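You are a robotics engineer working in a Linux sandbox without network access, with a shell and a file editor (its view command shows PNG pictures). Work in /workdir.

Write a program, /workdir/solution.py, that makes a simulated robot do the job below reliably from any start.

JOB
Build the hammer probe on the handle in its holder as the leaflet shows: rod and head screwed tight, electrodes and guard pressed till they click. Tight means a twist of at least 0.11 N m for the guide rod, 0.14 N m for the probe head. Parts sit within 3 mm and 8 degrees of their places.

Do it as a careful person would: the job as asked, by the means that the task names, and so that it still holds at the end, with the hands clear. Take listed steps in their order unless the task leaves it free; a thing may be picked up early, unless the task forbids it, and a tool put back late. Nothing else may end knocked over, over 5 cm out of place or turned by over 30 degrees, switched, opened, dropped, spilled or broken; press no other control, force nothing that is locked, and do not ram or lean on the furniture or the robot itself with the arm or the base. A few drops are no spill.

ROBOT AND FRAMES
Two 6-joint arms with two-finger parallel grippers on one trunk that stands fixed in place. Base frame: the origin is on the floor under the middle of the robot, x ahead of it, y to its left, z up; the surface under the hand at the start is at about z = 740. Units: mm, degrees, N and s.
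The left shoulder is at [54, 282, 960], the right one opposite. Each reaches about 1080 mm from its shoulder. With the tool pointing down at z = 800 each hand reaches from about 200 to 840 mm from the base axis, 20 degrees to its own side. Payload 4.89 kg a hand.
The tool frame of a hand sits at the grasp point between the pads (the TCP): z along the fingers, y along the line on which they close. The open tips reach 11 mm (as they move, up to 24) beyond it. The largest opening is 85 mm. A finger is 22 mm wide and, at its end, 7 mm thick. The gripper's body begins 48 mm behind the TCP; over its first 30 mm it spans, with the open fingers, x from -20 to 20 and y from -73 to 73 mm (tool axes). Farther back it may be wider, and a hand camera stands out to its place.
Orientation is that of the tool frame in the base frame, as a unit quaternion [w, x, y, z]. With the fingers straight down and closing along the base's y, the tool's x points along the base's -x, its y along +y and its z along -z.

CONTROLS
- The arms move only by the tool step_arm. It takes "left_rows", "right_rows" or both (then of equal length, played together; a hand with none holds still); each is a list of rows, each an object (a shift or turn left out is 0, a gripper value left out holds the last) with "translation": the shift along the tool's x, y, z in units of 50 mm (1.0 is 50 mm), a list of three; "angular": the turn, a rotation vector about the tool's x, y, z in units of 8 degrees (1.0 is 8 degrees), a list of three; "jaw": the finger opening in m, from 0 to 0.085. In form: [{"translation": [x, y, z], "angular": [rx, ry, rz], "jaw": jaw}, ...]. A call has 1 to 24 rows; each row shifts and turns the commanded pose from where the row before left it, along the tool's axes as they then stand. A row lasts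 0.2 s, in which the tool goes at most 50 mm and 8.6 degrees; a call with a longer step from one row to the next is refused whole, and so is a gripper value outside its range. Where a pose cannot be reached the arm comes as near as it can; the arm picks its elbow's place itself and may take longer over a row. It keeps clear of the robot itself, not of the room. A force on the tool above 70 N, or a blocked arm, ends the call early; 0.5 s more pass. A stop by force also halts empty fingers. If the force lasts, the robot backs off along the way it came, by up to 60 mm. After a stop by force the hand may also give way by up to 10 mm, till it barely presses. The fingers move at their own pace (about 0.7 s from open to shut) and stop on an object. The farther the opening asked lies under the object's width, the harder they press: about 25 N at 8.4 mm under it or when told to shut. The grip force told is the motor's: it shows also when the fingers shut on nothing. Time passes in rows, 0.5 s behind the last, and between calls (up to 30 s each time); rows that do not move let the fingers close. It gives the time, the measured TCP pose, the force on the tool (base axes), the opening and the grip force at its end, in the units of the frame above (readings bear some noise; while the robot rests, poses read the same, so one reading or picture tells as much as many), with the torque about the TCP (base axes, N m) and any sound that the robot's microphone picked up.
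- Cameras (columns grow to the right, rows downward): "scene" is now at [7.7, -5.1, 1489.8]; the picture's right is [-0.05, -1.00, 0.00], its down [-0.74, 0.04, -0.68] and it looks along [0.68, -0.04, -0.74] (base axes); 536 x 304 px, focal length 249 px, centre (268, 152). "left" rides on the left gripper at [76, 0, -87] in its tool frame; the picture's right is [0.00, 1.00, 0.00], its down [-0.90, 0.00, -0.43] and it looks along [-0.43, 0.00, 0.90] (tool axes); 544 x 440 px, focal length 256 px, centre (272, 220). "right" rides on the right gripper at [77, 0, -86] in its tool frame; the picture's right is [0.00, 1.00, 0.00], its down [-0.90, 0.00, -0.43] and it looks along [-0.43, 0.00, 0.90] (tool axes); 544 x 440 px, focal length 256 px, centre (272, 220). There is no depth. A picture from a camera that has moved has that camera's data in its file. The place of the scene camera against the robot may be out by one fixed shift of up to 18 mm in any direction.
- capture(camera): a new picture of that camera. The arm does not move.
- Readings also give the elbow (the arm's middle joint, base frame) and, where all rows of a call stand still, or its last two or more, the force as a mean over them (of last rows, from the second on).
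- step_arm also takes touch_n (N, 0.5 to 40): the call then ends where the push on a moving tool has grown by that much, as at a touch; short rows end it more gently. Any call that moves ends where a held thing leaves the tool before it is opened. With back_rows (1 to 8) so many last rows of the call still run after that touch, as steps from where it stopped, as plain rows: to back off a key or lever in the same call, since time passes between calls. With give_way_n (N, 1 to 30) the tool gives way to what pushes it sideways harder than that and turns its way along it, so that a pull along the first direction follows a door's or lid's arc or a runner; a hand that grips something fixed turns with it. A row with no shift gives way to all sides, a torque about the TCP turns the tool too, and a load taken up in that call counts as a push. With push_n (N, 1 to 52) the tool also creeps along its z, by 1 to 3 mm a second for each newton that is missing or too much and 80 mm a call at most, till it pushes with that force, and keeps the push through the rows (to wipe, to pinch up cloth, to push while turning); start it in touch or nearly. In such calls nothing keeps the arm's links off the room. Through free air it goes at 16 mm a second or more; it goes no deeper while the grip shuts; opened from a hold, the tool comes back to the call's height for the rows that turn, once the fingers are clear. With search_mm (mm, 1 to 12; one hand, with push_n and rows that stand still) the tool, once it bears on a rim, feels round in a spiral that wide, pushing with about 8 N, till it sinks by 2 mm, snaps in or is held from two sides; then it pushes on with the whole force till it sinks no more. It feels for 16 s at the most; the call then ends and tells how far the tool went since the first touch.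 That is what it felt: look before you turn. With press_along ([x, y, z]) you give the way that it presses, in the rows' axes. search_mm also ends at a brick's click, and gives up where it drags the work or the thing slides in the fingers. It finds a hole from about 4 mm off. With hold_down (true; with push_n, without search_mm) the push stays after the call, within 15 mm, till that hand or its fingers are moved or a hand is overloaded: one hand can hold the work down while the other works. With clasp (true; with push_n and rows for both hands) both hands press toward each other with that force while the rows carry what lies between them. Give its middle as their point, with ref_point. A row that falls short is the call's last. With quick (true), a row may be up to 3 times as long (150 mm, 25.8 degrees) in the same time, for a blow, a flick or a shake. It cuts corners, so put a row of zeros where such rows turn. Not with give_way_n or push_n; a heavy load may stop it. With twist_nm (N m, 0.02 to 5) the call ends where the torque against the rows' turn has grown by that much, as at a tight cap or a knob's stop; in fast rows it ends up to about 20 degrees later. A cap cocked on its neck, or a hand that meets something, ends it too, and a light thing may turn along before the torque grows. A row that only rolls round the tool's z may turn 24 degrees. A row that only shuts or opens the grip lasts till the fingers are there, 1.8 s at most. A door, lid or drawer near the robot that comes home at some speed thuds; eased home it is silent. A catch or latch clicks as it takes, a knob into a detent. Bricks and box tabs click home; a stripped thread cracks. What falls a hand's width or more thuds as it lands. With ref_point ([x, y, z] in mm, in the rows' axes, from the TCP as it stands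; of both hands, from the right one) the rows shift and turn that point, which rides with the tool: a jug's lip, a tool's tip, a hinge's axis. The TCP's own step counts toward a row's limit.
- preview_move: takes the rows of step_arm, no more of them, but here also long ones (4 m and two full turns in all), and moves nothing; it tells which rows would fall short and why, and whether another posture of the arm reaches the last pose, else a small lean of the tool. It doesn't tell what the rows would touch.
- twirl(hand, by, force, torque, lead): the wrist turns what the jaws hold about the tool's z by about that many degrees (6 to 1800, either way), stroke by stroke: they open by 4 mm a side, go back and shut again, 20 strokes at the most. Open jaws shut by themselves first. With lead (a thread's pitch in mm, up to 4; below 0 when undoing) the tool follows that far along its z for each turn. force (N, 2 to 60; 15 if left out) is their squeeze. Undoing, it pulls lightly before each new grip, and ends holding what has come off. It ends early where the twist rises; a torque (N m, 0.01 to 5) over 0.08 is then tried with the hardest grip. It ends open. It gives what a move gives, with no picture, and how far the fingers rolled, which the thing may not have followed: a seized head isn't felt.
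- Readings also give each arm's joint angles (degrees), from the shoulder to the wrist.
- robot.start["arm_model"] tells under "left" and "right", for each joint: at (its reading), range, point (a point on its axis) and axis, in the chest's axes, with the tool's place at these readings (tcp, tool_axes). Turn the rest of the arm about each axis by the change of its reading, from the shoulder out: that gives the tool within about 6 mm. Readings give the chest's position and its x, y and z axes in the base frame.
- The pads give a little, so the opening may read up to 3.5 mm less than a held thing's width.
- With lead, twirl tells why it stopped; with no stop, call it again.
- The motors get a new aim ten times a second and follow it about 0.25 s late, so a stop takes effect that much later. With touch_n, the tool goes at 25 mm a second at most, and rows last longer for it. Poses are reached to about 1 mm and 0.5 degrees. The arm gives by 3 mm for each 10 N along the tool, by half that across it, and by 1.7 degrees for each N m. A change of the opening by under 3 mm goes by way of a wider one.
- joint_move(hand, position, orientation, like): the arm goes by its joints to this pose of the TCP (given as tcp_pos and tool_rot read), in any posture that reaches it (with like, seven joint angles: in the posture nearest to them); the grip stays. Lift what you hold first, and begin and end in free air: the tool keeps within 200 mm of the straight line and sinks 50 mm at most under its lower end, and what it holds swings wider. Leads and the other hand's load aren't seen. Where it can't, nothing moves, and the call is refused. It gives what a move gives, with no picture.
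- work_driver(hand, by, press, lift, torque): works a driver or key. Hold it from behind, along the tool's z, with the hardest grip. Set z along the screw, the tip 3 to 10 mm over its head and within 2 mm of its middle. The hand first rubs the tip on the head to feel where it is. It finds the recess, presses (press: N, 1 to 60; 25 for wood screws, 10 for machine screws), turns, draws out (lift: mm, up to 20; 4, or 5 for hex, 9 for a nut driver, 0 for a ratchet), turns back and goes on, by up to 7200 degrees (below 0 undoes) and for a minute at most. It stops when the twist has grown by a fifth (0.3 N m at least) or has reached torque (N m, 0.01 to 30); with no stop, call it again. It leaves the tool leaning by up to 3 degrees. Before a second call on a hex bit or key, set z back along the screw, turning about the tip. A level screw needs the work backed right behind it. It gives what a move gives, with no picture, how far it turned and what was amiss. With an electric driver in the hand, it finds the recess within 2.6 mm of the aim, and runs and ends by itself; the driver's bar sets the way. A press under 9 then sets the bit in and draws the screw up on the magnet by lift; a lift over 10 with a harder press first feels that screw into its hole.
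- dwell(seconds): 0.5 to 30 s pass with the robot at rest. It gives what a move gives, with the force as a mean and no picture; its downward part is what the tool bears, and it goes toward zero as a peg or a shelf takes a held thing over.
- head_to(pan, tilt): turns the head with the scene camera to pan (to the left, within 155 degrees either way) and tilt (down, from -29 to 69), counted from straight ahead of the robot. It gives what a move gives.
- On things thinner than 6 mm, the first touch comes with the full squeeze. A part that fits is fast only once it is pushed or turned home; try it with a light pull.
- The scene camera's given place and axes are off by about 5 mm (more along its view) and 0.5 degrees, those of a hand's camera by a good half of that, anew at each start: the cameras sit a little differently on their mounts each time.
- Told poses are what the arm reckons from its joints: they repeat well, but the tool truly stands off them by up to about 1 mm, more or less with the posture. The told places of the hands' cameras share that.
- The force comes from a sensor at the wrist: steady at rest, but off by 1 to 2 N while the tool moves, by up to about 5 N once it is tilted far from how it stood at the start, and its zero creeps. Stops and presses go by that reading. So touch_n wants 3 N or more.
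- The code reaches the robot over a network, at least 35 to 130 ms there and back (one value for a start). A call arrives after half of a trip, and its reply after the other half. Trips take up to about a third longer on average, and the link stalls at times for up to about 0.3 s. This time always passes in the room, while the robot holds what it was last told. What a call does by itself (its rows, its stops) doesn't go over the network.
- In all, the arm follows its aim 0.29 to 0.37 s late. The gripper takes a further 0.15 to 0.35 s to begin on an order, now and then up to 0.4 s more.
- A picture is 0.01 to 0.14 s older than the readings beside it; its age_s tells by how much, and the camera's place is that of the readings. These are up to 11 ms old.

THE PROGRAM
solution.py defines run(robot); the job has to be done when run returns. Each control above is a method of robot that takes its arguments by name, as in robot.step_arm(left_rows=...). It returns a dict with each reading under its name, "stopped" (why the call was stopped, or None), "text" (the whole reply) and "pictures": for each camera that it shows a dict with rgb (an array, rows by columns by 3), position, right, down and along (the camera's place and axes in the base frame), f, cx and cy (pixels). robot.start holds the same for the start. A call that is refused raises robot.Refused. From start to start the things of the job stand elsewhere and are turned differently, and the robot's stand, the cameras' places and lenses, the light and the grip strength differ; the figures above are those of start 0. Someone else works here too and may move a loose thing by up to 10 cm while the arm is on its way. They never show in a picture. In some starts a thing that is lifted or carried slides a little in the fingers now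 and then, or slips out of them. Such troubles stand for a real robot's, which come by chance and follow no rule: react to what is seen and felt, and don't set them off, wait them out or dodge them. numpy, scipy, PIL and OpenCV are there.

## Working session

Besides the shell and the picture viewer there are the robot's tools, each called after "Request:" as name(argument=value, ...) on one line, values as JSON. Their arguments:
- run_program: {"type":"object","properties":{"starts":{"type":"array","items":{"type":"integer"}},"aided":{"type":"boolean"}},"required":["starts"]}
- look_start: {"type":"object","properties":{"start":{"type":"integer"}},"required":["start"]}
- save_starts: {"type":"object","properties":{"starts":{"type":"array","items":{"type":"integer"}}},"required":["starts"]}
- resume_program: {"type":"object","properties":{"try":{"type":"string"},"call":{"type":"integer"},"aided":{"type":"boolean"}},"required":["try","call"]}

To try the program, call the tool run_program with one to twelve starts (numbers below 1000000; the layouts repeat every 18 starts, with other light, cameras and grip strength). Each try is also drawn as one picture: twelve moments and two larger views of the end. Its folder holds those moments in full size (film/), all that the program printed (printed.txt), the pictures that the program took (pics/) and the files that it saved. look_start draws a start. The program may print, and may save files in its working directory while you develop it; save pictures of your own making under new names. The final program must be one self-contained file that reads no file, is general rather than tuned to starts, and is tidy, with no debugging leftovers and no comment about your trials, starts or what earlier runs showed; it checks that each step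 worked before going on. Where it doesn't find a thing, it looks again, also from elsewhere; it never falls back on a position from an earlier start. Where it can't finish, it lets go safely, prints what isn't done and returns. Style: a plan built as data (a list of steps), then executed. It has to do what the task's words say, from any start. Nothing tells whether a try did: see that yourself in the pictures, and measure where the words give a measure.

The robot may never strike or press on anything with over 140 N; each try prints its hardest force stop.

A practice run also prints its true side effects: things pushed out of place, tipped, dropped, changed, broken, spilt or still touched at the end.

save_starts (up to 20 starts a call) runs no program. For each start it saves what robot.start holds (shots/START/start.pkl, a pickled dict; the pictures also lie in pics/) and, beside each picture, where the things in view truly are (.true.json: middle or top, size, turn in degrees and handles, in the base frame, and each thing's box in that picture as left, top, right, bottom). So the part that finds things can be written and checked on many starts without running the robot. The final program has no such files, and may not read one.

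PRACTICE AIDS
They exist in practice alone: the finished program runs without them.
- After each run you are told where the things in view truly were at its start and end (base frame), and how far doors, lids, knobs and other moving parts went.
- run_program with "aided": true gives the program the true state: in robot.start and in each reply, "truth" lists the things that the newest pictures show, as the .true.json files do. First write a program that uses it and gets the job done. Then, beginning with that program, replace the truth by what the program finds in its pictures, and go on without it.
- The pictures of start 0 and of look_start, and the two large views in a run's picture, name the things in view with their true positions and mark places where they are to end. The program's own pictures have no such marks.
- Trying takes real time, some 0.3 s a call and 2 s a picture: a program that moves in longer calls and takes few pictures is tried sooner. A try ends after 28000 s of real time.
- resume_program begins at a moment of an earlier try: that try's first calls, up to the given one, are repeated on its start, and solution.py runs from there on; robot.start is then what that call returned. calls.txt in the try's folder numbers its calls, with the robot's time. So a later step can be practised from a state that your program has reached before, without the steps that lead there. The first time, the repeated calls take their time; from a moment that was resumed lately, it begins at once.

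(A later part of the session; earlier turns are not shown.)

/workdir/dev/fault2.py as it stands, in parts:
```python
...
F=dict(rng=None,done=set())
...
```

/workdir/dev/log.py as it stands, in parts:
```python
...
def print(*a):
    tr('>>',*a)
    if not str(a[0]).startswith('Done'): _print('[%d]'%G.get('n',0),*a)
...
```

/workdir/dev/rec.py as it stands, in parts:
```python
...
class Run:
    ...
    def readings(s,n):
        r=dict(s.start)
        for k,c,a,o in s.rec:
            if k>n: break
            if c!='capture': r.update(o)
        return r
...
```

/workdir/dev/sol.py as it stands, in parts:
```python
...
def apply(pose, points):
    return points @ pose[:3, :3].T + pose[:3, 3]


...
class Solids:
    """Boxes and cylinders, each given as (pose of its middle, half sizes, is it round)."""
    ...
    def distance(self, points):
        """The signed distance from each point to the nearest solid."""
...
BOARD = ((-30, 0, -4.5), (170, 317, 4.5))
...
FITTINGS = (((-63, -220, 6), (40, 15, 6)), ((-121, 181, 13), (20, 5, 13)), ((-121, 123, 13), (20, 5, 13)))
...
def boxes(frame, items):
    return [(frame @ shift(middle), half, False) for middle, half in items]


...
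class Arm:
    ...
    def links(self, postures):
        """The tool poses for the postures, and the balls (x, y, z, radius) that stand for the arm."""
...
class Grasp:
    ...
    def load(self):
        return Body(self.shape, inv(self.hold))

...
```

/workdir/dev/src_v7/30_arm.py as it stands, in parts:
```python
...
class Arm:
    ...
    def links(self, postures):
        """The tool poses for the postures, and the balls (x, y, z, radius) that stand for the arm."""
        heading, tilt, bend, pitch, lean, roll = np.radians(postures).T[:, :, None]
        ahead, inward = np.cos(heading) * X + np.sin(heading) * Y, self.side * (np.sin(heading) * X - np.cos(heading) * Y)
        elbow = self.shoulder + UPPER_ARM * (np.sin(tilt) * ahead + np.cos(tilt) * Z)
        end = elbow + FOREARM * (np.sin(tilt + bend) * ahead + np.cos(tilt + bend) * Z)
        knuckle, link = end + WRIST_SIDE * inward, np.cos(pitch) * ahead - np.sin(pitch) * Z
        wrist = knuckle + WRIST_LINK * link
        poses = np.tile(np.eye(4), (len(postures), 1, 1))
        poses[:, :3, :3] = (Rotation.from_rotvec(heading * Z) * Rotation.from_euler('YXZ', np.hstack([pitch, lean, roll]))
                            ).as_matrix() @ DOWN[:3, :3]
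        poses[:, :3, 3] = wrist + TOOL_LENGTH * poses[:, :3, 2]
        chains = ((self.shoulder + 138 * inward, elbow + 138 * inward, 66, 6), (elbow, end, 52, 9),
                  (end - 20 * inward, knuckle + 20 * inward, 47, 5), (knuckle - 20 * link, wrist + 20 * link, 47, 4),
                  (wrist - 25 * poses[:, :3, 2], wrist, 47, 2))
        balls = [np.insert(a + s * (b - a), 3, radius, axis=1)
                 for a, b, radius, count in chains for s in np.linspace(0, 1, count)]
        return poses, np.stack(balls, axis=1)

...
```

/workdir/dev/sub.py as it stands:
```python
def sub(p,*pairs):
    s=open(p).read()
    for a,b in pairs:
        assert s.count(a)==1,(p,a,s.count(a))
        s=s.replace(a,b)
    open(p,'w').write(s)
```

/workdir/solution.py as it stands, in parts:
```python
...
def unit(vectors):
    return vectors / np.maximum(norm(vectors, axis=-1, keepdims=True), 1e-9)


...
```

View /workdir/runs/034_start132/film.png

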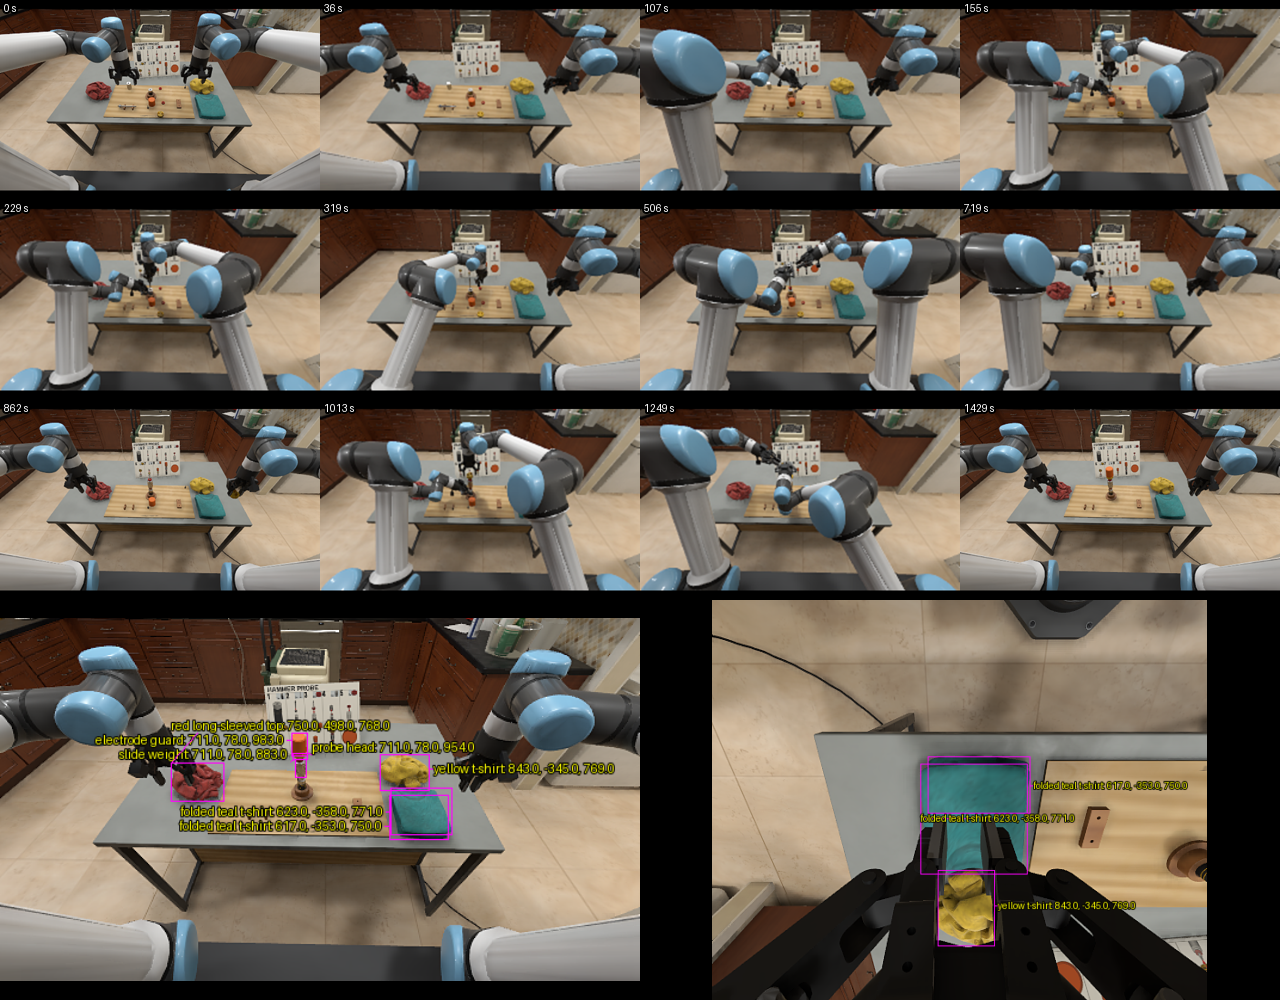

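```bash
cd /workdir && cat > dev/q.py <<'E'
from rec import *
import glob,os
out=[]
for f in sorted(glob.glob('/workdir/runs/0[2-3]*/rec.pkl')):
    run,st=f.split('/')[-2].split('_start')
    try: R=Run(run,st)
    except Exception as e: continue
    if not R.states: continue
    boards=[s['cell'][1] for s in R.states.values()]
    board=boards[-1]
    B=Solids(boxes(board,[BOARD])); F=Solids(boxes(board,FITTINGS))
    c=R.cell
    for k,cc,a,o in R.rec:
        if cc!='step_arm': continue
        c.readings.update(o)
        arm=c.arms['right_rows' in a]
        p=arm.posture; b=arm.links(p[None])[1][0]
        end=b[14,:3]; kn=b[19,:3]
        if min(end[2],kn[2])<865:
            out.append((float(B.distance(end[None])[0]),float(F.distance(end[None])[0]),float(B.distance(kn[None])[0]),run,st,k,arm.name,np.round(p).tolist(),np.round(apply(inv(board),end)).tolist(),np.round(apply(inv(board),kn)).tolist(),'blocked' in (o['stopped'] or '')))
print(len(out))
for key in (0,1,2):
    seen=set(); print('by',key)
    for r in sorted(out,key=lambda r:r[key]):
        if r[3:5] in seen: continue
        seen.add(r[3:5]); print(np.round(r[:3]),*r[3:])
        if len(seen)>7: break
E
dev/py dev/q.py
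```

```text
53
by 0
[68. 59. 81.] 034 129 319 left [-42.0, 73.0, 61.0, -108.0, 41.0, 169.0] [-139.0, 77.0, 68.0] [-243.0, -36.0, 68.0] False
[ 71. 121.  83.] 026 65 513 right [34.0, 64.0, 83.0, -107.0, -32.0, 9.0] [-156.0, -113.0, 71.0] [-243.0, 14.0, 71.0] False
[ 74. 151.  78.] 027 80 484 right [27.0, 64.0, 81.0, -109.0, -33.0, 11.0] [-158.0, -79.0, 74.0] [-227.0, 58.0, 74.0] False
[ 79.  88. 103.] 024 53 290 left [-21.0, 55.0, 107.0, -91.0, 21.0, -0.0] [-212.0, 123.0, 79.0] [-267.0, -21.0, 79.0] False
[ 80.  75. 100.] 034 132 313 left [-26.0, 57.0, 101.0, -91.0, 26.0, 1.0] [-193.0, 120.0, 80.0] [-260.0, -19.0, 80.0] True
[ 86. 118.  95.] 027 72 758 left [-37.0, 65.0, 77.0, -112.0, 49.0, -17.0] [-148.0, 16.0, 86.0] [-240.0, -108.0, 86.0] False
[ 99. 177. 152.] 026 69 517 right [30.0, 57.0, 97.0, -51.0, -23.0, 163.0] [-247.0, -135.0, 87.0] [-325.0, -1.0, 87.0] False
[100. 155. 109.] 034 124 529 right [37.0, 63.0, 77.0, -112.0, -49.0, -162.0] [-150.0, -18.0, 100.0] [-243.0, 104.0, 100.0] False
by 1
[68. 59. 81.] 034 129 319 left [-42.0, 73.0, 61.0, -108.0, 41.0, 169.0] [-139.0, 77.0, 68.0] [-243.0, -36.0, 68.0] False
[ 80.  75. 100.] 034 132 313 left [-26.0, 57.0, 101.0, -91.0, 26.0, 1.0] [-193.0, 120.0, 80.0] [-260.0, -19.0, 80.0] True
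[ 79.  88. 103.] 024 53 290 left [-21.0, 55.0, 107.0, -91.0, 21.0, -0.0] [-212.0, 123.0, 79.0] [-267.0, -21.0, 79.0] False
[105.  92. 125.] 027 72 695 left [-32.0, 56.0, 95.0, -100.0, 30.0, -5.0] [-187.0, 105.0, 105.0] [-267.0, -27.0, 105.0] False
[ 71. 121.  83.] 026 65 513 right [34.0, 64.0, 83.0, -107.0, -32.0, 9.0] [-156.0, -113.0, 71.0] [-243.0, 14.0, 71.0] False
[ 74. 151.  78.] 027 80 484 right [27.0, 64.0, 81.0, -109.0, -33.0, 11.0] [-158.0, -79.0, 74.0] [-227.0, 58.0, 74.0] False
[100. 155. 109.] 034 124 529 right [37.0, 63.0, 77.0, -112.0, -49.0, -162.0] [-150.0, -18.0, 100.0] [-243.0, 104.0, 100.0] False
[116. 165. 168.] 034 134 274 left [-27.0, 54.0, 105.0, -86.0, 10.0, 151.0] [-268.0, 266.0, 94.0] [-339.0, 129.0, 94.0] False
by 2
[ 74. 151.  78.] 027 80 484 right [27.0, 64.0, 81.0, -109.0, -33.0, 11.0] [-158.0, -79.0, 74.0] [-227.0, 58.0, 74.0] False
[68. 59. 81.] 034 129 319 left [-42.0, 73.0, 61.0, -108.0, 41.0, 169.0] [-139.0, 77.0, 68.0] [-243.0, -36.0, 68.0] False
[ 71. 121.  83.] 026 65 513 right [34.0, 64.0, 83.0, -107.0, -32.0, 9.0] [-156.0, -113.0, 71.0] [-243.0, 14.0, 71.0] False
[ 86. 118.  95.] 027 72 758 left [-37.0, 65.0, 77.0, -112.0, 49.0, -17.0] [-148.0, 16.0, 86.0] [-240.0, -108.0, 86.0] False
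[ 80.  75. 100.] 034 132 313 left [-26.0, 57.0, 101.0, -91.0, 26.0, 1.0] [-193.0, 120.0, 80.0] [-260.0, -19.0, 80.0] True
[ 79.  88. 103.] 024 53 290 left [-21.0, 55.0, 107.0, -91.0, 21.0, -0.0] [-212.0, 123.0, 79.0] [-267.0, -21.0, 79.0] False
[100. 155. 109.] 034 124 529 right [37.0, 63.0, 77.0, -112.0, -49.0, -162.0] [-150.0, -18.0, 100.0] [-243.0, 104.0, 100.0] False
[ 99. 177. 152.] 026 69 515 right [30.0, 57.0, 97.0, -51.0, -23.0, 163.0] [-247.0, -134.0, 88.0] [-324.0, -1.0, 88.0] False
```

```bash
cd /workdir && cat > dev/q.py <<'E'
from rec import *
R=Run('034',132)
for n,s in R.states.items():
    if 280<n<400:
        print(n,[(b[1][0],np.round(b[2][:3,3]).tolist()) for b in s['cell'][3] or ()])
last={}
for k,c,a,o in R.rec:
    for t in o.get('truth') or ():
        if t['name'] in('electrode guard','probe head','rubber buffer','electrode') and k<520:
            key=(t['name'],tuple(np.round(np.array(t['centre'])/6)))
            if key not in last: last[key]=1; print(k,t['name'],t['centre'],t['tilt'])
print([ (t['name'],t['centre'],t.get('size')) for t in R.start['truth']])
E
dev/py dev/q.py; cat runs/034_start132/printed.txt
```

```text
301 [('guard', [629.0, 65.0, 749.0]), ('probe head', [532.0, 0.0, 749.0]), ('buffer', [641.0, -18.0, 749.0]), ('electrode', [810.0, -203.0, 750.0]), ('electrode', [583.0, 92.0, 750.0])]
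322 []
374 [('guard', [631.0, 63.0, 749.0]), ('probe head', [533.0, -1.0, 750.0]), ('buffer', [643.0, -20.0, 749.0]), ('electrode', [811.0, -205.0, 750.0]), ('electrode', [584.0, 90.0, 749.0])]
1 rubber buffer [642.0, -18.0, 755.0] 0
1 rubber buffer [802.0, 6.0, 755.0] 0
1 probe head [533.0, 1.0, 763.0] 0
1 electrode [584.0, 92.0, 771.0] 0
1 electrode [810.0, -202.0, 771.0] 0
1 electrode guard [630.0, 66.0, 777.0] 0
163 rubber buffer [802.0, 5.0, 770.0] 0
164 rubber buffer [802.0, 5.0, 835.0] 0
165 rubber buffer [709.0, 49.0, 986.0] 1
166 rubber buffer [706.0, 81.0, 987.0] 2
171 rubber buffer [708.0, 79.0, 972.0] 2
175 rubber buffer [709.0, 80.0, 963.0] 1
176 rubber buffer [709.0, 79.0, 937.0] 1
177 rubber buffer [709.0, 79.0, 888.0] 1
178 rubber buffer [710.0, 80.0, 846.0] 0
324 electrode [586.0, 90.0, 771.0] 0
387 rubber buffer [643.0, -20.0, 771.0] 0
388 rubber buffer [644.0, -20.0, 835.0] 0
389 rubber buffer [720.0, 32.0, 1002.0] 0
390 rubber buffer [712.0, 78.0, 988.0] 0
401 rubber buffer [711.0, 79.0, 920.0] 0
421 probe head [534.0, -1.0, 778.0] 0
422 probe head [534.0, -1.0, 843.0] 0
423 probe head [479.0, -381.0, 1018.0] 0
425 probe head [901.0, -58.0, 803.0] 37
426 probe head [922.0, -43.0, 754.0] 0
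455 probe head [922.0, -44.0, 769.0] 0
456 probe head [922.0, -44.0, 834.0] 0
457 probe head [712.0, -24.0, 879.0] 1
458 probe head [560.0, -22.0, 840.0] 2
459 probe head [560.0, -20.0, 774.0] 2
460 probe head [560.0, -20.0, 764.0] 1
472 probe head [560.0, -21.0, 764.0] 0
473 probe head [560.0, -21.0, 778.0] 0
475 probe head [630.0, 38.0, 1013.0] 0
476 probe head [712.0, 79.0, 993.0] 1
482 rubber buffer [712.0, 79.0, 846.0] 0
484 probe head [712.0, 77.0, 979.0] 1
487 probe head [711.0, 79.0, 972.0] 1
488 probe head [711.0, 78.0, 960.0] 0
497 probe head [712.0, 77.0, 958.0] 0
502 probe head [711.0, 78.0, 956.0] 0
505 probe head [712.0, 77.0, 956.0] 0
[('rubber buffer', [642.0, -18.0, 755.0], [26.0, 26.0, 12.0]), ('rubber buffer', [802.0, 6.0, 755.0], [26.0, 26.0, 12.0]), ('slide weight', [801.0, 265.0, 780.0], [36.0, 36.0, 62.0]), ('guide rod', [589.0, 243.0, 771.0], [22.0, 22.0, 134.0]), ('probe head', [533.0, 1.0, 763.0], [46.0, 46.0, 29.0]), ('electrode', [584.0, 92.0, 771.0], [12.0, 12.0, 45.0]), ('electrode', [810.0, -202.0, 771.0], [12.0, 12.0, 45.0]), ('electrode guard', [630.0, 66.0, 777.0], [50.0, 50.0, 56.0]), ('probe handle', [710.0, 80.0, 788.0], [32.0, 32.0, 78.0]), ('hammer probe parts board', [680.0, 80.0, 761.0], [634.0, 340.0, 43.0]), ('folded teal t-shirt', [623.0, -358.0, 771.0], [189.0, 229.0, 21.0]), ('folded teal t-shirt', [617.0, -353.0, 750.0], [189.0, 229.0, 21.0])]
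[200] Setback (slide the weight onto the rod): the slide weight slipped out of the left hand
[252] Setback (slide the weight onto the rod): the slide weight has shifted in the hand
[298] Setback (slide the weight onto the rod): the slide weight has shifted in the hand
[313] Setback (slide the weight onto the rod): the left arm was stopped: stopped in row 16 (left hand): the arm was blocked (forearm on something outside); the commanded pose is now the measured one
[425] FAULT probe head [ 192. -137.   54.]
[427] Setback (screw the probe head onto the rod): dropped on purpose
[588] Setback (press the second electrode into the head): the electrode slipped out of the right hand
[640] Setback (press the second electrode into the head): the electrode is not fast in its place
[673] Setback (press the second electrode into the head): the electrode has to be put on anew
sim 1429 real 2261 cpu 194 calls 730
```

```bash
cd /workdir && cat > dev/q.py <<'E'
from rec import *
R=Run('034',132)
prev={}
for k,c,a,o in R.rec:
    for t in o.get('truth') or ():
        cc=np.array(t['centre'])
        if k<380 and t['name'] in('electrode','electrode guard','probe head','probe handle','hammer probe parts board','red long-sleeved top') and cc[1]>-100:
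            v=(tuple(cc),t['tilt'],t['yaw'])
            if prev.get(t['name'])!=v: print(k,t['name'],v,t.get('size') if t['name'] not in prev else ''); prev[t['name']]=v
E
dev/py dev/q.py | head -60; grep -l "leant" runs/*/trace.txt; cat > dev/q2.py <<'E'
import pickle,glob
for f in sorted(glob.glob('/workdir/runs/0[2-3]*/rec.pkl')):
    d=pickle.load(open(f,'rb'))
    for k,c,a,o in d['rec']:
        if 'leant' in o.get('text','') or 'blocked' in o.get('text',''): print(f,k)
E
dev/py dev/q2.py
```

```text
1 probe head ((np.float64(533.0), np.float64(1.0), np.float64(763.0)), 0, 83.0) [46.0, 46.0, 29.0]
1 electrode ((np.float64(584.0), np.float64(92.0), np.float64(771.0)), 0, 94.0) [12.0, 12.0, 45.0]
1 electrode guard ((np.float64(630.0), np.float64(66.0), np.float64(777.0)), 0, -94.0) [50.0, 50.0, 56.0]
1 probe handle ((np.float64(710.0), np.float64(80.0), np.float64(788.0)), 0, -90.0) [32.0, 32.0, 78.0]
1 hammer probe parts board ((np.float64(680.0), np.float64(80.0), np.float64(761.0)), 0, -90.0) [634.0, 340.0, 43.0]
/workdir/runs/034_start132/rec.pkl 313Traceback (most recent call last):
  File "/workdir/dev/q.py", line 8, in <module>
    v=(tuple(cc),t['tilt'],t['yaw'])
                 ~^^^^^^^^
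KeyError: 'tilt'
```

```bash
cd /workdir && sed -i "s/t\['tilt'\],t\['yaw'\]/t.get('tilt'),t.get('yaw')/; s/tuple(cc)/tuple(cc.tolist())/" dev/q.py && dev/py dev/q.py | head -60
```

```text
1 probe head ((533.0, 1.0, 763.0), 0, 83.0) [46.0, 46.0, 29.0]
1 electrode ((584.0, 92.0, 771.0), 0, 94.0) [12.0, 12.0, 45.0]
1 electrode guard ((630.0, 66.0, 777.0), 0, -94.0) [50.0, 50.0, 56.0]
1 probe handle ((710.0, 80.0, 788.0), 0, -90.0) [32.0, 32.0, 78.0]
1 hammer probe parts board ((680.0, 80.0, 761.0), 0, -90.0) [634.0, 340.0, 43.0]
4 red long-sleeved top ((750.0, 498.0, 768.0), None, None) None
77 probe handle ((710.0, 79.0, 788.0), 0, -90.0) 
78 probe handle ((709.0, 79.0, 788.0), 1, -90.0) 
79 probe handle ((709.0, 80.0, 788.0), 1, -90.0) 
80 probe handle ((710.0, 80.0, 788.0), 1, -90.0) 
81 probe handle ((710.0, 80.0, 789.0), 1, -90.0) 
82 probe handle ((710.0, 80.0, 788.0), 1, -90.0) 
84 probe handle ((710.0, 80.0, 788.0), 0, -90.0) 
85 probe handle ((710.0, 80.0, 788.0), 1, -90.0) 
87 probe handle ((710.0, 80.0, 788.0), 0, -90.0) 
89 probe handle ((710.0, 79.0, 788.0), 1, -90.0) 
90 probe handle ((710.0, 80.0, 788.0), 1, -90.0) 
91 probe handle ((710.0, 80.0, 788.0), 0, -90.0) 
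93 probe handle ((710.0, 79.0, 788.0), 1, -90.0) 
94 probe handle ((710.0, 80.0, 788.0), 1, -90.0) 
96 probe handle ((710.0, 80.0, 788.0), 0, -89.0) 
97 probe handle ((710.0, 79.0, 788.0), 1, -89.0) 
98 probe handle ((710.0, 80.0, 788.0), 1, -89.0) 
101 probe handle ((710.0, 79.0, 788.0), 1, -89.0) 
102 probe handle ((710.0, 80.0, 788.0), 1, -89.0) 
105 probe handle ((710.0, 79.0, 788.0), 1, -89.0) 
106 probe handle ((709.0, 79.0, 788.0), 1, -89.0) 
112 probe handle ((709.0, 80.0, 788.0), 1, -89.0) 
115 probe handle ((709.0, 79.0, 788.0), 1, -89.0) 
119 probe handle ((709.0, 80.0, 788.0), 1, -89.0) 
126 probe handle ((709.0, 79.0, 788.0), 1, -89.0) 
127 probe handle ((709.0, 80.0, 788.0), 1, -89.0) 
131 probe handle ((709.0, 79.0, 788.0), 1, -89.0) 
134 probe handle ((709.0, 80.0, 788.0), 1, -89.0) 
137 probe handle ((709.0, 79.0, 788.0), 1, -89.0) 
138 probe handle ((709.0, 79.0, 788.0), 1, -90.0) 
142 probe handle ((709.0, 79.0, 788.0), 1, -89.0) 
144 probe handle ((710.0, 80.0, 788.0), 0, -89.0) 
313 probe head ((535.0, -1.0, 763.0), 0, 83.0) 
313 electrode guard ((632.0, 64.0, 777.0), 0, -94.0) 
313 probe handle ((711.0, 78.0, 788.0), 0, -89.0) 
313 hammer probe parts board ((682.0, 78.0, 761.0), 0, -90.0) 
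324 electrode ((586.0, 90.0, 771.0), 0, 94.0) 
```

```bash
cd /workdir && cat > /tmp/e.py <<'E'
import sys; sys.path.insert(0,'/workdir/dev')
from sub import sub
sub('/workdir/src/30_arm.py',
("(elbow, end, 52, 9),","(elbow, end + 0.1 * (end - elbow), 52, 10),"))
E
python /tmp/e.py && python dev/build.py && cat dev/t_plan.py && timeout 560 dev/py dev/t_plan.py
```

```text
import sys,time,json,traceback,numpy as np
import sol
from sol import *
from fake import Fake
from multiprocessing import Pool
SH={'buffer':BUFFER,'weight':WEIGHT,'head':HEAD,'electrode':ELECTRODE,'guard':GUARD,'rod':ROD}
LOG=[]
def world(cell,T,mod=None):
    H=[t for t in T if t['name']=='probe handle'][0]['centre']; cell.settle(shift((H[0],H[1],749))); L=[]
    for t in T:
        s=SH.get(t['name'].split()[-1])
        if s is None: continue
        R=turn(90*X) if s is ROD else turn(Y*t['tilt']*np.sign(t['centre'][0]-H[0]))@turn(Z*t['yaw'])
        b=Body(s,shift(t['centre'])@R@shift(-Z*s.height/2))
        b.pose=shift(Z*max(0,cell.floor(b.middle)-b.lowest-1.5))@b.pose
        if all(norm(b.middle-o.middle)>8 for o in L): L.append(b)
    for s,n in((ELECTRODE,2),(BUFFER,2)):
        while sum(b.shape is s for b in L)<n: L.append(Body(s,cell.board@shift((-60,-120-40*len(L)%70,0))))
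    if not any(b.shape is ROD for b in L): L.append(Body(ROD,cell.board@IN_CRADLES))
    return L
def patch(mod=None):
    def survey(cell,shapes):
        if cell.probe is None:
            cell.all=world(cell,cell.robot.start['truth'])
            if mod: mod(cell)
            cell.loose=list(cell.all); cell.calibrated=True
        else: raise SystemExit
        for a in cell.arms: a.park()
    sol.survey=survey
    sol.Cell.look=lambda c,a:type('V',(),dict(eye=apply(a.pose,CAMERA),behind=lambda s,b:s))()
    def inspect(cell,part):
        v=cell.observe(cell.nearest(part.middle),part.middle,CLOSE_SHOTS,without=[part])
        if len(v)<2: LOG.append('FEWVIEWS')
        return v
    sol.inspect=inspect; sol.confirm=lambda *a:None; sol.sight_probe=lambda *a:None; sol.Arm.sight_load=lambda *a:None
    def shut(g,squeeze=None):
        g.arm.set_gap(g.width); 
        tag='%s:%s%s%s%s'%(g.shape.name.split()[-1][:3],g.arm.name[0],int(g.lean) or '','o'*bool(g.offset),'n'*(g.play<6))+('@%d'%g.height if g.height!=g.shape.grips[0][0] else '')
        if not LOG or LOG[-1]!=tag: LOG.append(tag)
    sol.Grasp.shut=shut
    def examine(cell,step):
        if cell.setbacks and cell.loose is None: raise SystemExit
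        cell.fast=True
        cell.pending = step.room(cell)
        target = step.place(cell, step.seat + step.shape.height / 2)[:3, 3]
        if len(cell.observe(cell.nearest(target), target, ((200, (35, 60)), (200, (45, 75))), without=[cell.probe,cell.pending]))<2: LOG.append('FEWEXAM')
        return Body(step.shape,step.place(cell)@turn(Z*cell.random.uniform(0,360))),[]
    sol.examine=examine
    tw=iter(np.arange(10000)*0.05); sol.twist=lambda c,a,s:next(tw)
    class Snd(list):
        done=False
    ci=sol.Cell.__init__
    def init(c,r): ci(c,r); c.sounds=Snd()
    sol.Cell.__init__=init
    sol.Cell.latched=lambda c:True
    rd=sol.Arm.reading
    sol.holds=lambda *a:True
    for n in('set_down','hand_over'):
        def w(*a,f=getattr(sol,n),n=n): LOG.append(n.upper()); return f(*a)
        setattr(sol,n,w)
    ct=sol.choose_tightening
    def ctw(*a): r=ct(*a); LOG.append('span%d'%r[2]); return r
    sol.choose_tightening=ctw
    wt=sol.watch
    def ww(c,a,*t):
        p=c.other(a).pose; wt(c,a,*t)
        if (p==c.other(a).pose).all(): LOG.append('NOWATCH')
    sol.watch=ww
    sol.print=lambda *a: a[0].startswith('Done') or LOG.append('\n  !! '+' '.join(a))
def one(s):
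    LOG.clear(); r=Fake(s); t=time.process_time()
    try: run(r)
    except SystemExit: pass
    except Exception: LOG.append(traceback.format_exc())
    return '%d sim %d calls %d cpu %d '%(s,r.r['t'],r.calls,time.process_time()-t)+' '.join(LOG)
if __name__=='__main__':
    patch()
    with Pool(2) as p:
        for o in p.imap(one,[int(a) for a in sys.argv[1:]] or range(18)): print(o,flush=True)
0 sim 650 calls 302 cpu 16 rod:l90@69 HAND_OVER rod:r han:l50 rod:r span24 rod:r50@25 buf:l wei:l buf:r hea:l han:r50 hea:l ele:l ele:r gua:l24
1 sim 654 calls 298 cpu 15 rod:l90@69 HAND_OVER rod:r han:l50 rod:r span24 rod:r50@25 buf:l wei:l buf:r hea:r han:l50 hea:r ele:l ele:r gua:r
2 sim 667 calls 304 cpu 14 rod:l-90@69 HAND_OVER rod:r han:l50 rod:r span24 rod:r50@25 buf:r wei:l buf:l hea:r han:l50 hea:r ele:r gua:r
3 sim 668 calls 304 cpu 17 rod:l90@69 HAND_OVER rod:r han:l50 rod:r span24 rod:r50@25 buf:r wei:l buf:l hea:r han:l50 hea:r ele:r gua:r
4 sim 639 calls 297 cpu 15 rod:l90@69 HAND_OVER rod:r han:l50 rod:r span24 rod:r50@25 buf:r wei:l buf:r hea:l han:r42 hea:l ele:r gua:r
5 sim 645 calls 294 cpu 15 rod:l90@69 HAND_OVER rod:r han:l50 rod:r span24 rod:r50@25 buf:l wei:l12 buf:r hea:r han:l50 hea:r ele:r gua:r
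6 sim 659 calls 304 cpu 16 rod:l-90@69 HAND_OVER rod:r han:l50 rod:r span24 rod:r50@25 buf:l wei:l buf:r hea:l han:r50 hea:l ele:l ele:r gua:l
7 sim 638 calls 290 cpu 13 rod:l90@69 HAND_OVER rod:r han:l50 rod:r span24 rod:r50@25 buf:r24@8 wei:l buf:r hea:r han:l50 hea:r ele:r gua:r
8 sim 653 calls 297 cpu 16 rod:l90@69 HAND_OVER rod:r han:l50 rod:r span24 rod:r50@25 buf:l wei:l12 buf:r hea:r han:l50 hea:r ele:r gua:r
9 sim 645 calls 296 cpu 16 rod:l90@69 HAND_OVER rod:r han:l50 rod:r span24 rod:r50@25 buf:l-36 wei:l buf:r hea:r han:l50 hea:r ele:r gua:r
10 sim 652 calls 304 cpu 18 rod:l90@69 HAND_OVER rod:r han:l50 rod:r span24 rod:r50@25 buf:r wei:l buf:r hea:r han:l50 hea:r ele:r gua:r
11 sim 683 calls 315 cpu 24 rod:l90@69 HAND_OVER rod:r han:l50 rod:r span24 rod:r50@25 buf:r wei:l buf:l hea:r12 SET_DOWN hea:r han:l50 hea:r ele:r ele:l gua:r
12 sim 684 calls 319 cpu 22 rod:l-90@69 HAND_OVER rod:r han:l50 rod:r span24 rod:r50@25 buf:l wei:l buf:l hea:r24@11 SET_DOWN hea:r han:l50 hea:r ele:l12 ele:l gua:r
13 sim 667 calls 303 cpu 18 rod:l90@69 HAND_OVER rod:r han:l50 rod:r span24 rod:r50@25 buf:r12 wei:l buf:l hea:l han:r50 hea:l ele:l24 ele:r gua:r
14 sim 686 calls 315 cpu 20 rod:l90@69 HAND_OVER rod:r han:l50 rod:r span24 rod:r50@25 buf:r wei:l buf:l hea:r12 SET_DOWN hea:r han:l50 hea:r ele:l12 ele:l gua:r
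15 sim 685 calls 315 cpu 20 rod:l90@69 HAND_OVER rod:r han:l50 rod:r span24 rod:r50@25 buf:r wei:l buf:l hea:l24@11 SET_DOWN hea:r han:l50 hea:r ele:r gua:r
16 sim 644 calls 293 cpu 14 rod:l90@69 HAND_OVER rod:r han:l50 rod:r span24 rod:r50@25 buf:r-12o wei:l buf:r hea:l han:r50 hea:l ele:r gua:r
17 sim 665 calls 302 cpu 16 rod:l-90@69 HAND_OVER rod:r han:l50 rod:r span24 rod:r50@25 buf:l wei:l buf:r hea:l han:r50 hea:l ele:r12 ele:l gua:l
```

```bash
cd /workdir && cat src/50_find.py; sed -n 80,240p src/20_vision.py
```

```text
# ---------------------------------------------------------------------------------- finding things

GRID = 3
SEEN = 0.19  # the least merit of a fit that is believed
PERCHES = (7, 13)  # how high over the floor a fallen part may stand, on the holder's foot or on the block
SEARCH_ORDER = (GUARD, HEAD, BUFFER, WEIGHT, ROD, ELECTRODE)  # what may be mistaken for another part comes after it
CALIBRATION_SHOTS = ((170, (0, 15)), (190, (35, 60)), (260, (20, 45)), (180, (35, 60)), (170, (20, 45)), (240, (30, 60)))
BOARD_RIM = polygon(BOARD[0] + BOARD[1] * np.array([(1, 1, 1), (-1, 1, 1), (-1, -1, 1), (1, -1, 1)]))
CLOSE_SHOTS = ((180, (0, 50)), (180, (0, 50)))


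def overview(cell, stray):
    """Views of the whole board from above, from places that stray by so much from the usual ones."""
    views = []
    for arm in cell.arms:
        for ahead in (-120, 90, 220) if cell.leaflet else (-120, 90):
            target = apply(cell.board, np.array([ahead, 150 * arm.side, 0]) + cell.random.uniform(-stray, stray, 3) * (X + Y))
            views += cell.observe(arm, target, [(380, (0, 30))])
    return views


def chart(cell, views, colour, height):
    """A grid of points at this height over the floor, and how much the views show the colour at each."""
    x, y = np.meshgrid(np.arange(-270, 380 if cell.leaflet else 220, GRID), np.arange(-420, 420, GRID))
    points = apply(cell.board, np.stack([x, y, 0 * x], axis=-1))
    points[..., 2] = cell.floor(points) + height
    share, seen = np.sum([view.likeness(points, colour) for view in views], axis=0)
    return points, share / (seen + 0.3)


def peaks(grid, width, least=0.03):
    """The indices of the grid's peaks, highest first."""
    found = np.nonzero((grid == ndimage.maximum_filter(grid, width)) & (grid > least))
    return tuple(index[np.argsort(-grid[found])] for index in found)


def seeds(cell, views, shape, height):
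    """The likely places of the shape, best first, from how the views look at this height over the floor."""
    points, level = chart(cell, views, shape.colour, height)
    size = 0.6 * shape.radius / GRID
    return points[peaks(ndimage.gaussian_filter(level, size) - ndimage.gaussian_filter(level, 3 * size), int(3 * size) + 3)]


def streaks(cell, views):
    """Where long glints lie on the floor, the rod's poses along each, either way round."""
    points, level = chart(cell, views, ROD.colour, 8)
    offsets, headings, answers = GRID * np.mgrid[-33:34, -33:34].T, np.arange(0, 180, 4), []
    for heading in headings:
        along, across = np.abs(offsets @ turn(heading * Z)[:2, :2]).transpose(2, 0, 1)
        beside, beyond = (across > 5) & (across < 15), (along > 70) & (along < 100)
        core, flanks, ends = (along < 67) & (across < 5), (along < 67) & beside, beyond & (across < 5)
        answers.append(cv2.filter2D(level, -1, core / core.sum() - 0.4 * flanks / flanks.sum() - 0.6 * ends / ends.sum()))
    found = peaks(np.max(answers, axis=0), 25, 0.7 * np.max(answers))
    return [[resting(cell, ROD, point, heading + flip, ROD.lying) for flip in (0, 180)]
            for point, heading in zip(points[found][:4], rotvec_of(cell.board)[2] + headings[np.argmax(answers, axis=0)[found]])]


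def resting(cell, shape, point, heading, tilt, perch=0, spin=SPINS[0]):
    """The shape with its core over the point and its top tilted towards the heading, that high over the floor."""
    body = Body(shape, turn(heading * Z) @ turn(tilt * Y) @ spin)
    floor = cell.floor(point + (0 < tilt < 45) * shape.radius * turn(heading * Z)[:3, 0])
    return Body(shape, shift((point - body.core) * (X + Y) + (floor + perch - body.lowest) * Z) @ body.pose)


def restings(cell, shape, point, fallen, likely=0):
    """The ways in which the shape may rest at the point: upright, or if it may have fallen, any way."""
    rim = cell.floor(point + shape.radius * SPINS[:, :3, 0]).max() - cell.floor(point)
    ways = [(0, 0, perch) for perch in {0, rim, *PERCHES * fallen} if shape.stands]
    if fallen:
        ways += [(heading, tilt, 0) for heading in range(0, 360, 90) for tilt in (15, 30) if shape.stands]
        ways += [(0, 180, 0)] * (shape.stands and not shape.reversible)
        ways += [(likely + heading, shape.lying, 0) for heading in range(0, 180 if shape.reversible else 360, 20)]
    return [resting(cell, shape, point, *way, spin) for way in ways for spin in shape.spins]


def proppings(cell, rod):
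    """The ways in which the rod may lie along its line: in its cradles, or propped up on anything."""
    heading, level = np.degrees(np.arctan2(rod.axis[1], rod.axis[0])), unit(rod.axis * (X + Y))
    ways = itertools.product(range(-42, 43, 14), (0, 180), range(72, 109, 6), range(0, 25, 6))
    return [Body(ROD, cell.board @ IN_CRADLES),
            *(resting(cell, ROD, rod.core + along * level, heading + flip, tilt, perch) for along, flip, tilt, perch in ways)]


def suspects(cell, views, shape, fallen, taken):
    """For each place where the shape seems to be and that is not taken, guesses at its pose there."""
    if shape is ROD:
        return streaks(cell, views) if fallen else [[Body(ROD, cell.board @ IN_CRADLES)]]
    places = seeds(cell, views, shape, shape.radius if fallen else shape.height if shape is WEIGHT else np.mean(shape.bulk[1:3]))
    return [restings(cell, shape, place, fallen) for place in places[taken.distance(places) > 5][:10]]


def merit_of(body, views, score):
    """How far a fit with that score can be believed, by the body's colour and by its edges all round.
    The weight mirrors what is about it, and the slender parts show faintly from some sides."""
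    tint = 1 if body.shape is WEIGHT else min(0.4 + coloured(body, views), 1)
    all_round = 0.8 * score if body.shape is ROD else weakest(body, views) * (2.8 if body.shape is ELECTRODE else 1)
    return tint * np.sqrt(score * all_round)


def by_needle(body, views):
    """A lying electrode's sleeve looks alike from both ends: it lies the way on which the needle glints."""
    if body.shape is not ELECTRODE or abs(body.axis[2]) > 0.5:
        return body
    ways, needle = (body, Body(ELECTRODE, about(body.core, 180 * body.pose[:3, 0]) @ body.pose)), np.arange(33, 43)[None, :, None]
    return max(ways, key=lambda way: sum(view.likeness(way.at(needle), 'steel')[0].sum() for view in views))


def best_fit(guesses, views, span, plausible):
    """The best of the guesses that is plausible after fitting, and its merit."""
    fits = [(0, None, 0)]
    for guess, _ in sorted((sweep(guess, views, span) for guess in guesses), key=lambda pair: -pair[1])[:4]:
        body, score = refine(guess, views, reaches=(5, 4, 3, 2, 2))
        if (flipped := by_needle(body, views)) is not body:
            body, score = refine(flipped, views, reaches=(3, 2, 2))
        merit = merit_of(body, views, score) * plausible(body)
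        fits.append((merit * max(sweep(body, views, 0)[1], 0.1), body, merit))
    return max(fits, key=lambda each: each[0])[1:]


def find_station(cell, views):
    """Find the handle in its holder and the board under it, and calibrate both cameras on them."""
    station = joined((HOLDER, 0, 0), (HANDLE, 0, 0))
    guesses = [Body(station, shift((x, y, cell.board[2, 3]))) for x, y, _ in seeds(cell, views, HOLDER, 15)[:5]]
    feet = []
    for arm in reversed(cell.arms):
        own = [view for view in views if view.arm is arm]
        rough, score = max((sweep(guess, own, 22) for guess in guesses), key=lambda pair: pair[1], default=(None, 0))
        if score > 2:
            cell.settle(board_under(rough.at(0), own))
            close = cell.observe(arm, cell.probe.at(55), CALIBRATION_SHOTS, without=[cell.probe])
            found, score = calibrate(arm, close, rough)
            feet += [found.at(0)] * bool(score > 0.3)
    if len(feet) < 2 or norm(feet[0] - feet[1]) > 4.5:
        raise Failed('the cameras do not agree on where the handle is')
    cell.settle(board_under(np.mean(feet, axis=0), views))
    cell.calibrated = True


def board_under(foot, views):
    """The board's frame, turned about the handle's foot so that its rim lies on that in the views."""
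    def turned(heading):
        (more,), score = fit(views, BOARD_RIM,
                             lambda x, view: inv(view.pose) @ shift(foot) @ turn((heading + x[0]) * Z), (3,), (9, 5, 3))
        return score, heading + more

    return shift(foot) @ turn(max(map(turned, range(-40, 41, 4)))[1] * Z)


def find_leaflet(cell):
    """Find the leaflet with the scene camera, whose place is corrected by the board's rim."""
    for arm in cell.arms:
        arm.park()
    view = cell.look()
    offset, _ = fit([view], BOARD_RIM, lambda x, view: inv(view.pose) @ shift(x) @ cell.board, (15, 15, 15), (8, 6, 4, 3, 2))

    def standing(x):
        return cell.board @ shift((x[0], x[1], -BOARD_THICKNESS)) @ turn((x[2] + 90) * Z) @ turn(CARD_LEAN * X)

    def fitted(guess):
        more, score = fit([view], polygon(CARD), lambda x, view: inv(view.pose) @ shift(offset) @ standing(guess + x),
                          (30, 30, 8), (6, 4, 3, 2))
        return score, standing(guess + more)

    guesses = itertools.product(range(200, 351, 30), range(-150, 151, 30), (-15, 0, 15))
    score, pose = max(map(fitted, guesses), key=lambda pair: pair[0])
    cell.leaflet = Body(LEAFLET, pose) if score > 0.42 else None


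def find_parts(cell, views, shapes):
    """Find these loose parts anew. Tells which of them are still missing."""
    standing = [body for body in (cell.probe, cell.pending, cell.leaflet) if body]
    views = [view.behind(np.vstack([body.balls() for body in standing])) for view in views]
    cell.loose, missing = [], []
    for shape in sorted(set(shapes), key=SEARCH_ORDER.index):
        wanted, fits = shapes.count(shape), []
        for fallen in (False, True):
            taken = Solids([item for body in (cell.holder, *standing, *cell.loose) for item in body.solids()])
            fits += [best_fit(guesses, views, 12 + min(shape.height / 6, 10), cell.rests)
                     for guesses in suspects(cell, views, shape, fallen, taken)]
            found = []
            for body, merit in sorted(fits, key=lambda pair: -pair[1]):
                if (merit > SEEN and len(found) < wanted and taken.distance(body.middle[None])[0] > 3
                        and all(norm(body.middle - other.middle) > 1.5 * shape.radius for other in found)):
                    found.append(body)
            if len(found) == wanted:
                break
        cell.loose += found
        missing += [shape] * (wanted - len(found))
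    return missing


def survey(cell, shapes):
    """Find the loose parts, from other places if some do not show, and after repeated setbacks behind the board too."""
    if cell.calibrated and cell.setbacks > 1 and not cell.leaflet:
        find_leaflet(cell)
    for stray in (25, 70, 110):
        cell.loose = None
        views = overview(cell, stray)
        if not cell.calibrated:
            find_station(cell, views)
        if not find_parts(cell, views, shapes):
            return


def inspect(cell, part):
    """Take a close look at a loose part, which may lie any way, and correct its pose.
    A faint fit is believed if it is just where the part was seen before."""
    views = cell.observe(cell.nearest(part.middle), part.middle, CLOSE_SHOTS, without=[part])
    views = [view.behind(cell.probe.balls()) for view in views]
    found = part
    for _ in range(2):
        heading = np.degrees(np.arctan2(found.axis[1], found.axis[0]))
        rivals = restings(cell, part.shape, found.core, True, heading) + (proppings(cell, found) if part.shape is ROD else [])
        found, merit = best_fit([found, *rivals], views, 8, cell.rests)
        if found is None:
            break
    if merit < SEEN / 2 or merit < SEEN and norm(found.middle - part.middle) > 3:
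        raise Failed(f'the {part.shape.name} is not where it was')
    flipped = part.shape.reversible and found.axis[2] < 0
    part.pose = found.pose @ about(part.shape.height / 2 * Z, 180 * X * flipped)
    return views


def confirm(part, views):
    """Check that the newest view still shows the part in its place, and correct its pose by all views."""
    shown, _ = project(views[-1], partial(outline, part.shape), inv(views[-1].pose) @ part.pose)
    seen, score = refine(part, views[-1:], (3, 3, 3, 3, 3, 3), (7, 4, 3, 2))
    if len(shown) > 25 and (score < 0.17 or norm(seen.middle - part.middle) > 5):
        raise Failed(f'the {part.shape.name} has moved')
    part.pose = refine(part, views, (2, 2, 2, 3, 3, 3), (3, 2, 2))[0].pose


    @property
    def pose(self):
        return self.told @ self.arm.mount if self.arm else self.told

    @property
    def eye(self):
        return self.pose[:3, 3]

    def pixels(self, points):
        """Where points of the camera's frame lie in the picture."""
        return self.centre + self.focal * points[..., :2] / np.maximum(points[..., 2:], 1)

    def sees(self, points):
        """Which points of the camera's frame are in the picture and not behind the robot."""
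        hidden = ((unit(points) @ self.screens[:, :3].T > self.screens[:, 3])
                  & (norm(points, axis=-1, keepdims=True) > self.screens[:, 4]))
        return (np.abs(self.pixels(points) - self.centre) < self.centre - 3).all(axis=-1) & ~hidden.any(axis=-1)

    def sample(self, image, pixels, method=cv2.INTER_LINEAR):
        return cv2.remap(image, pixels.astype(np.float32), None, method, borderMode=cv2.BORDER_REPLICATE)

    def likeness(self, points, colour):
        """For a grid of points, how much each looks like the colour (0 to 1), and whether it is seen.
        Steel has no colour of its own; it is told by its glints."""
        points = apply(inv(self.pose), points)
        if colour == 'steel':
            detail = norm(self.image - cv2.GaussianBlur(self.image, (0, 0), 3), axis=2)
            share = self.sample(cv2.blur(np.minimum(detail / 30, 1), (3, 3)), self.pixels(points))
        else:
            tones = self.sample(self.tones, self.pixels(points))
            low, high = np.transpose(COLOURS[colour])
            share = np.clip(0.5 + np.minimum(tones - low, high - tones) / 0.1, 0, 1).prod(axis=-1)
        seen = self.sees(points)
        return share * seen, seen

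    def edges(self, pixels, normals, reach):
        """How far along its normal the likeliest edge lies from each pixel, and how clear it is (0 to 1)."""
        steps = np.arange(-reach - 1, reach + 1.1, 0.5)
        centres = pixels[:, None] + steps[:, None] * normals[:, None]
        sideways = normals[:, None, ::-1] * (1, -1)
        before, middle, after = (self.sample(self.image, centres + s * sideways, cv2.INTER_CUBIC) for s in (-1, 0, 1))
        profile = (before + middle + after) / 3
        across = norm(profile[:, 2:] - profile[:, :-2], axis=2)
        along = norm(after - before, axis=2)[:, 2:-2] / 2
        left, peak, right = across[:, :-2], across[:, 1:-1], across[:, 2:]
        strength = np.where((peak >= left) & (peak > right), np.maximum(peak - 1.5 * along - 1, 0), 0)
        clear = strength / (strength + 5)
        pick = np.arange(len(pixels)), np.argmax(np.sqrt(clear * np.sqrt(peak)) * np.exp(-(steps[2:-2] / reach) ** 2), axis=1)
        fine = 0.25 * (left[pick] - right[pick]) / np.minimum(left[pick] - 2 * peak[pick] + right[pick], -1e-3)
        return steps[2:-2][pick[1]] + np.clip(fine, -0.25, 0.25), clear[pick]


def project(view, model, pose):
    """The points on a model's edges that the view sees, with the model at a pose in the camera's frame,
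    and the edges' normals in the picture."""
    points, tangents = model(inv(pose)[:3, 3])
    seen = view.sees(apply(pose, points))
    points, tangents = points[seen], tangents[seen]
    ways = view.pixels(apply(pose, points + 0.1 * tangents)) - view.pixels(apply(pose, points))
    return points, unit(ways)[:, ::-1] * (1, -1)


def sweep(body, views, span):
    """The body moved level, by up to the span, to where the views' edges run most like its own,
    and how far that likeness is beyond chance."""
    steps = np.linspace(-span, span, 17)
    moves = np.array([(x, y, 0) for x in steps for y in steps])
    total, count = np.zeros(len(moves)), 10
    for view in views:
        pose = inv(view.pose) @ body.pose
        points, normals = (array[::2] for array in project(view, partial(outline, body.shape), pose))
        if len(points):
            grain = view.sample(view.grain, view.pixels(apply(pose, points) + (moves @ view.pose[:3, :3])[:, None]))
            doubled = (normals @ (1, 1j)) ** 2
            total += grain[..., 0] @ doubled.real + grain[..., 1] @ doubled.imag
            count += len(points)
    return Body(body.shape, shift(moves[total.argmax()]) @ body.pose), total.max() / np.sqrt(count)


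def fit(views, model, place, spread, reaches):
    """Find the numbers x, near zero by their spread, for which a model's edges lie on those of the views.

    place(x, view) is the model's pose in the camera's frame. Gives x and the share of edges that were met.
    """
    spread = np.asarray(spread, float)
    x = np.zeros(len(spread))
    for reach in reaches:
        slopes, offsets, weights = [], [], []
        for view in views:
            pose = place(x, view)
            points, normals = project(view, model, pose)
            pixels = view.pixels(apply(pose, points))
            offset, clear = view.edges(pixels, normals, reach) if len(points) else np.zeros((2, 0))
            moved = [view.pixels(apply(place(x + nudge, view), points)) for nudge in 0.05 * np.eye(len(x))]
            slopes.append(np.sum((moved - pixels) * normals, axis=2).T / 0.05)
            offsets.append(offset)
            weights.append(clear)
        slope, offset, clear = map(np.concatenate, (slopes, offsets, weights))
        step = np.zeros(len(x))
        for scale in reach * np.array([1, 0.6, 0.4, 0.3, 0.3]):
            weighted = slope.T * clear / (1 + ((offset - slope @ step) / scale) ** 2) ** 2 / 2
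            step = np.linalg.solve(weighted @ slope + np.diag(spread ** -2), weighted @ offset - x / spread ** 2)
        x += step
    return x, np.sum(clear * np.exp(-((offset - slope @ step) / 0.9) ** 2)) / (len(clear) + 10)


def motion(x):
    return shift(x[:3]) @ turn(x[3:6])


def refine(body, views, spread=(8, 8, 8, 15, 15, 15), reaches=(6, 4, 3, 2, 2), frame=None):
    """The body at the pose that the views show, and how well it fits. The spread is along and about
    the axes of the frame, or else of the body's middle."""
    frame = body.pose @ shift(Z * body.shape.height / 2) if frame is None else frame
    frames, rest = {view: inv(view.pose) @ frame for view in views}, inv(frame) @ body.pose
    x, score = fit(views, partial(outline, body.shape), lambda x, view: frames[view] @ motion(x) @ rest, spread, reaches)
    return Body(body.shape, frame @ motion(x) @ rest), score


def weakest(body, views):
    """The share of the body's edges that the views show on its two least clear sides, out of eight."""
    total, count = 0, 1
    for view in views:
        pose = inv(view.pose) @ body.pose
        points, normals = project(view, partial(outline, body.shape), pose)
        if len(points):
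            pixels = view.pixels(apply(pose, points))
            offset, clear = view.edges(pixels, normals, 2)
            outward = np.sum((pixels - view.pixels(apply(inv(view.pose), body.middle))) * normals, axis=1)
            sides = (normals * np.sign(outward)[:, None]) @ COMPASS > 0.7
            shares = (clear * np.exp(-(offset / 0.9) ** 2)) @ sides / (sides.sum(axis=0) + 3)
            total, count = total + len(points) * np.sort(shares)[:2].mean(), count + len(points)
    return total / count


def coloured(body, views):
    """The share of the body's bulk that shows its colour."""
    _, low, high, radius, _ = body.shape.bulk
    ring = np.array([turn(heading * Z)[:3, 0] for heading in range(0, 360, 30)]) * 0.7 * radius
    points = apply(body.pose, ring + np.linspace(low, high, 7)[1:-1, None, None] * Z)
    share, seen = np.sum([view.likeness(points, body.shape.colour) for view in views], axis=(0, 2, 3))
    return share / max(seen, 1)


def calibrate(arm, views, body):
    """Find where the arm's camera truly sits, from views of an upright body from several sides.
    Gives the body in its place, and how well it fits."""
    def place(x, view):
        return inv(view.pose @ motion(x)) @ shift(x[6:]) @ start.pose

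    fits = []
    for offset in 6 * np.array([0 * Z, Z, -Z, X, -X, Y, -Y]):
        arm.mount = shift(offset)
        start, _ = sweep(body, views, 16)
        x, score = fit(views, partial(outline, body.shape), place, (4, 4, 4, 0.4, 0.4, 0.4, 4, 4, 4), (9, 7, 5, 3, 2, 2, 2))
        fits.append((score, arm.mount @ motion(x), shift(x[6:]) @ start.pose))
    score, arm.mount, pose = max(fits, key=lambda each: each[0])
    return Body(body.shape, pose), score
```

```bash
cd /workdir && cat > /tmp/e.py <<'E'
import sys; sys.path.insert(0,'/workdir/dev')
from sub import sub
sub('/workdir/src/30_arm.py',
("        chains = ((self.shoulder + 138 * inward, elbow + 138 * inward, 66, 6), (elbow, end + 0.1 * (end - elbow), 52, 10),",
 "        housing = end + 40 * unit(end - elbow)\n        chains = ((self.shoulder + 138 * inward, elbow + 138 * inward, 66, 6), (elbow, housing, 52, 10),"))
E
python /tmp/e.py && python dev/build.py && awk 'length>135' solution.py | wc -l && (python -m pyflakes solution.py 2>&1 | head; python - <<'E'
import ast,re,collections
s=open('/workdir/solution.py').read(); t=ast.parse(s)
names=[]
for n in ast.walk(t):
    if isinstance(n,(ast.FunctionDef,ast.ClassDef)): names.append(n.name)
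for n in t.body:
    if isinstance(n,ast.Assign):
        for x in ast.walk(n.targets[0]):
            if isinstance(x,ast.Name): names.append(x.id)
print([n for n in names if len(re.findall(r'\b'+n+r'\b',s))<2])
print(re.findall(r'.*(?:truth|open\(|pickle|debug|TODO|trial|start \d).*',s))
E
) ; cat dev/t_back.py | head -50
```

```text
0
python3.13: No module named pyflakes
[]
[]
import sys,sol,time
from leaf1 import *
from multiprocessing import Pool
if len(sys.argv)>1: 
    sol.grasps.__defaults__=((0, *(sign * lean for lean in (12, 24, 36, 48, 60, 75, 90, 105, 120, 135, 156) for sign in (1, -1)), 180),)
s,p,board=load(10)
def one(a):
    shape,x,y,tilt,seed=a; rng=np.random.default_rng(seed)
    cell=Cell(types.SimpleNamespace(start=s)); cell.settle(board)
    cell.leaflet=Body(LEAFLET,board@shift((279,80,-9))@turn(79*Z)@turn(30*X))
    part=resting(cell,shape,apply(board,np.array([x,y,0.])),rng.uniform(0,360),tilt); cell.loose=[part]
    g,t=choose_pick(cell,part,[lambda g:True])
    return '%4d'%g.lean if g else '  sh' if shoves(cell,part) and 0 else '   -'
if __name__=='__main__':
  P=[(270,-230),(240,-230),(300,-230),(220,-100),(200,0),(215,100),(230,200),(280,340)]
  print(P)
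  with Pool(2) as pool:
    for shape,tilt in((GUARD,0),(GUARD,180),(GUARD,90),(WEIGHT,90),(BUFFER,0),(HEAD,0),(HEAD,180),(ELECTRODE,90)):
        o=pool.map(one,[(shape,x,y,tilt,k) for x,y in P for k in range(2)])
        print('%-12s %3d'%(shape.name,tilt),' |'.join(o[k]+o[k+1] for k in range(0,len(o),2)),flush=True)
```

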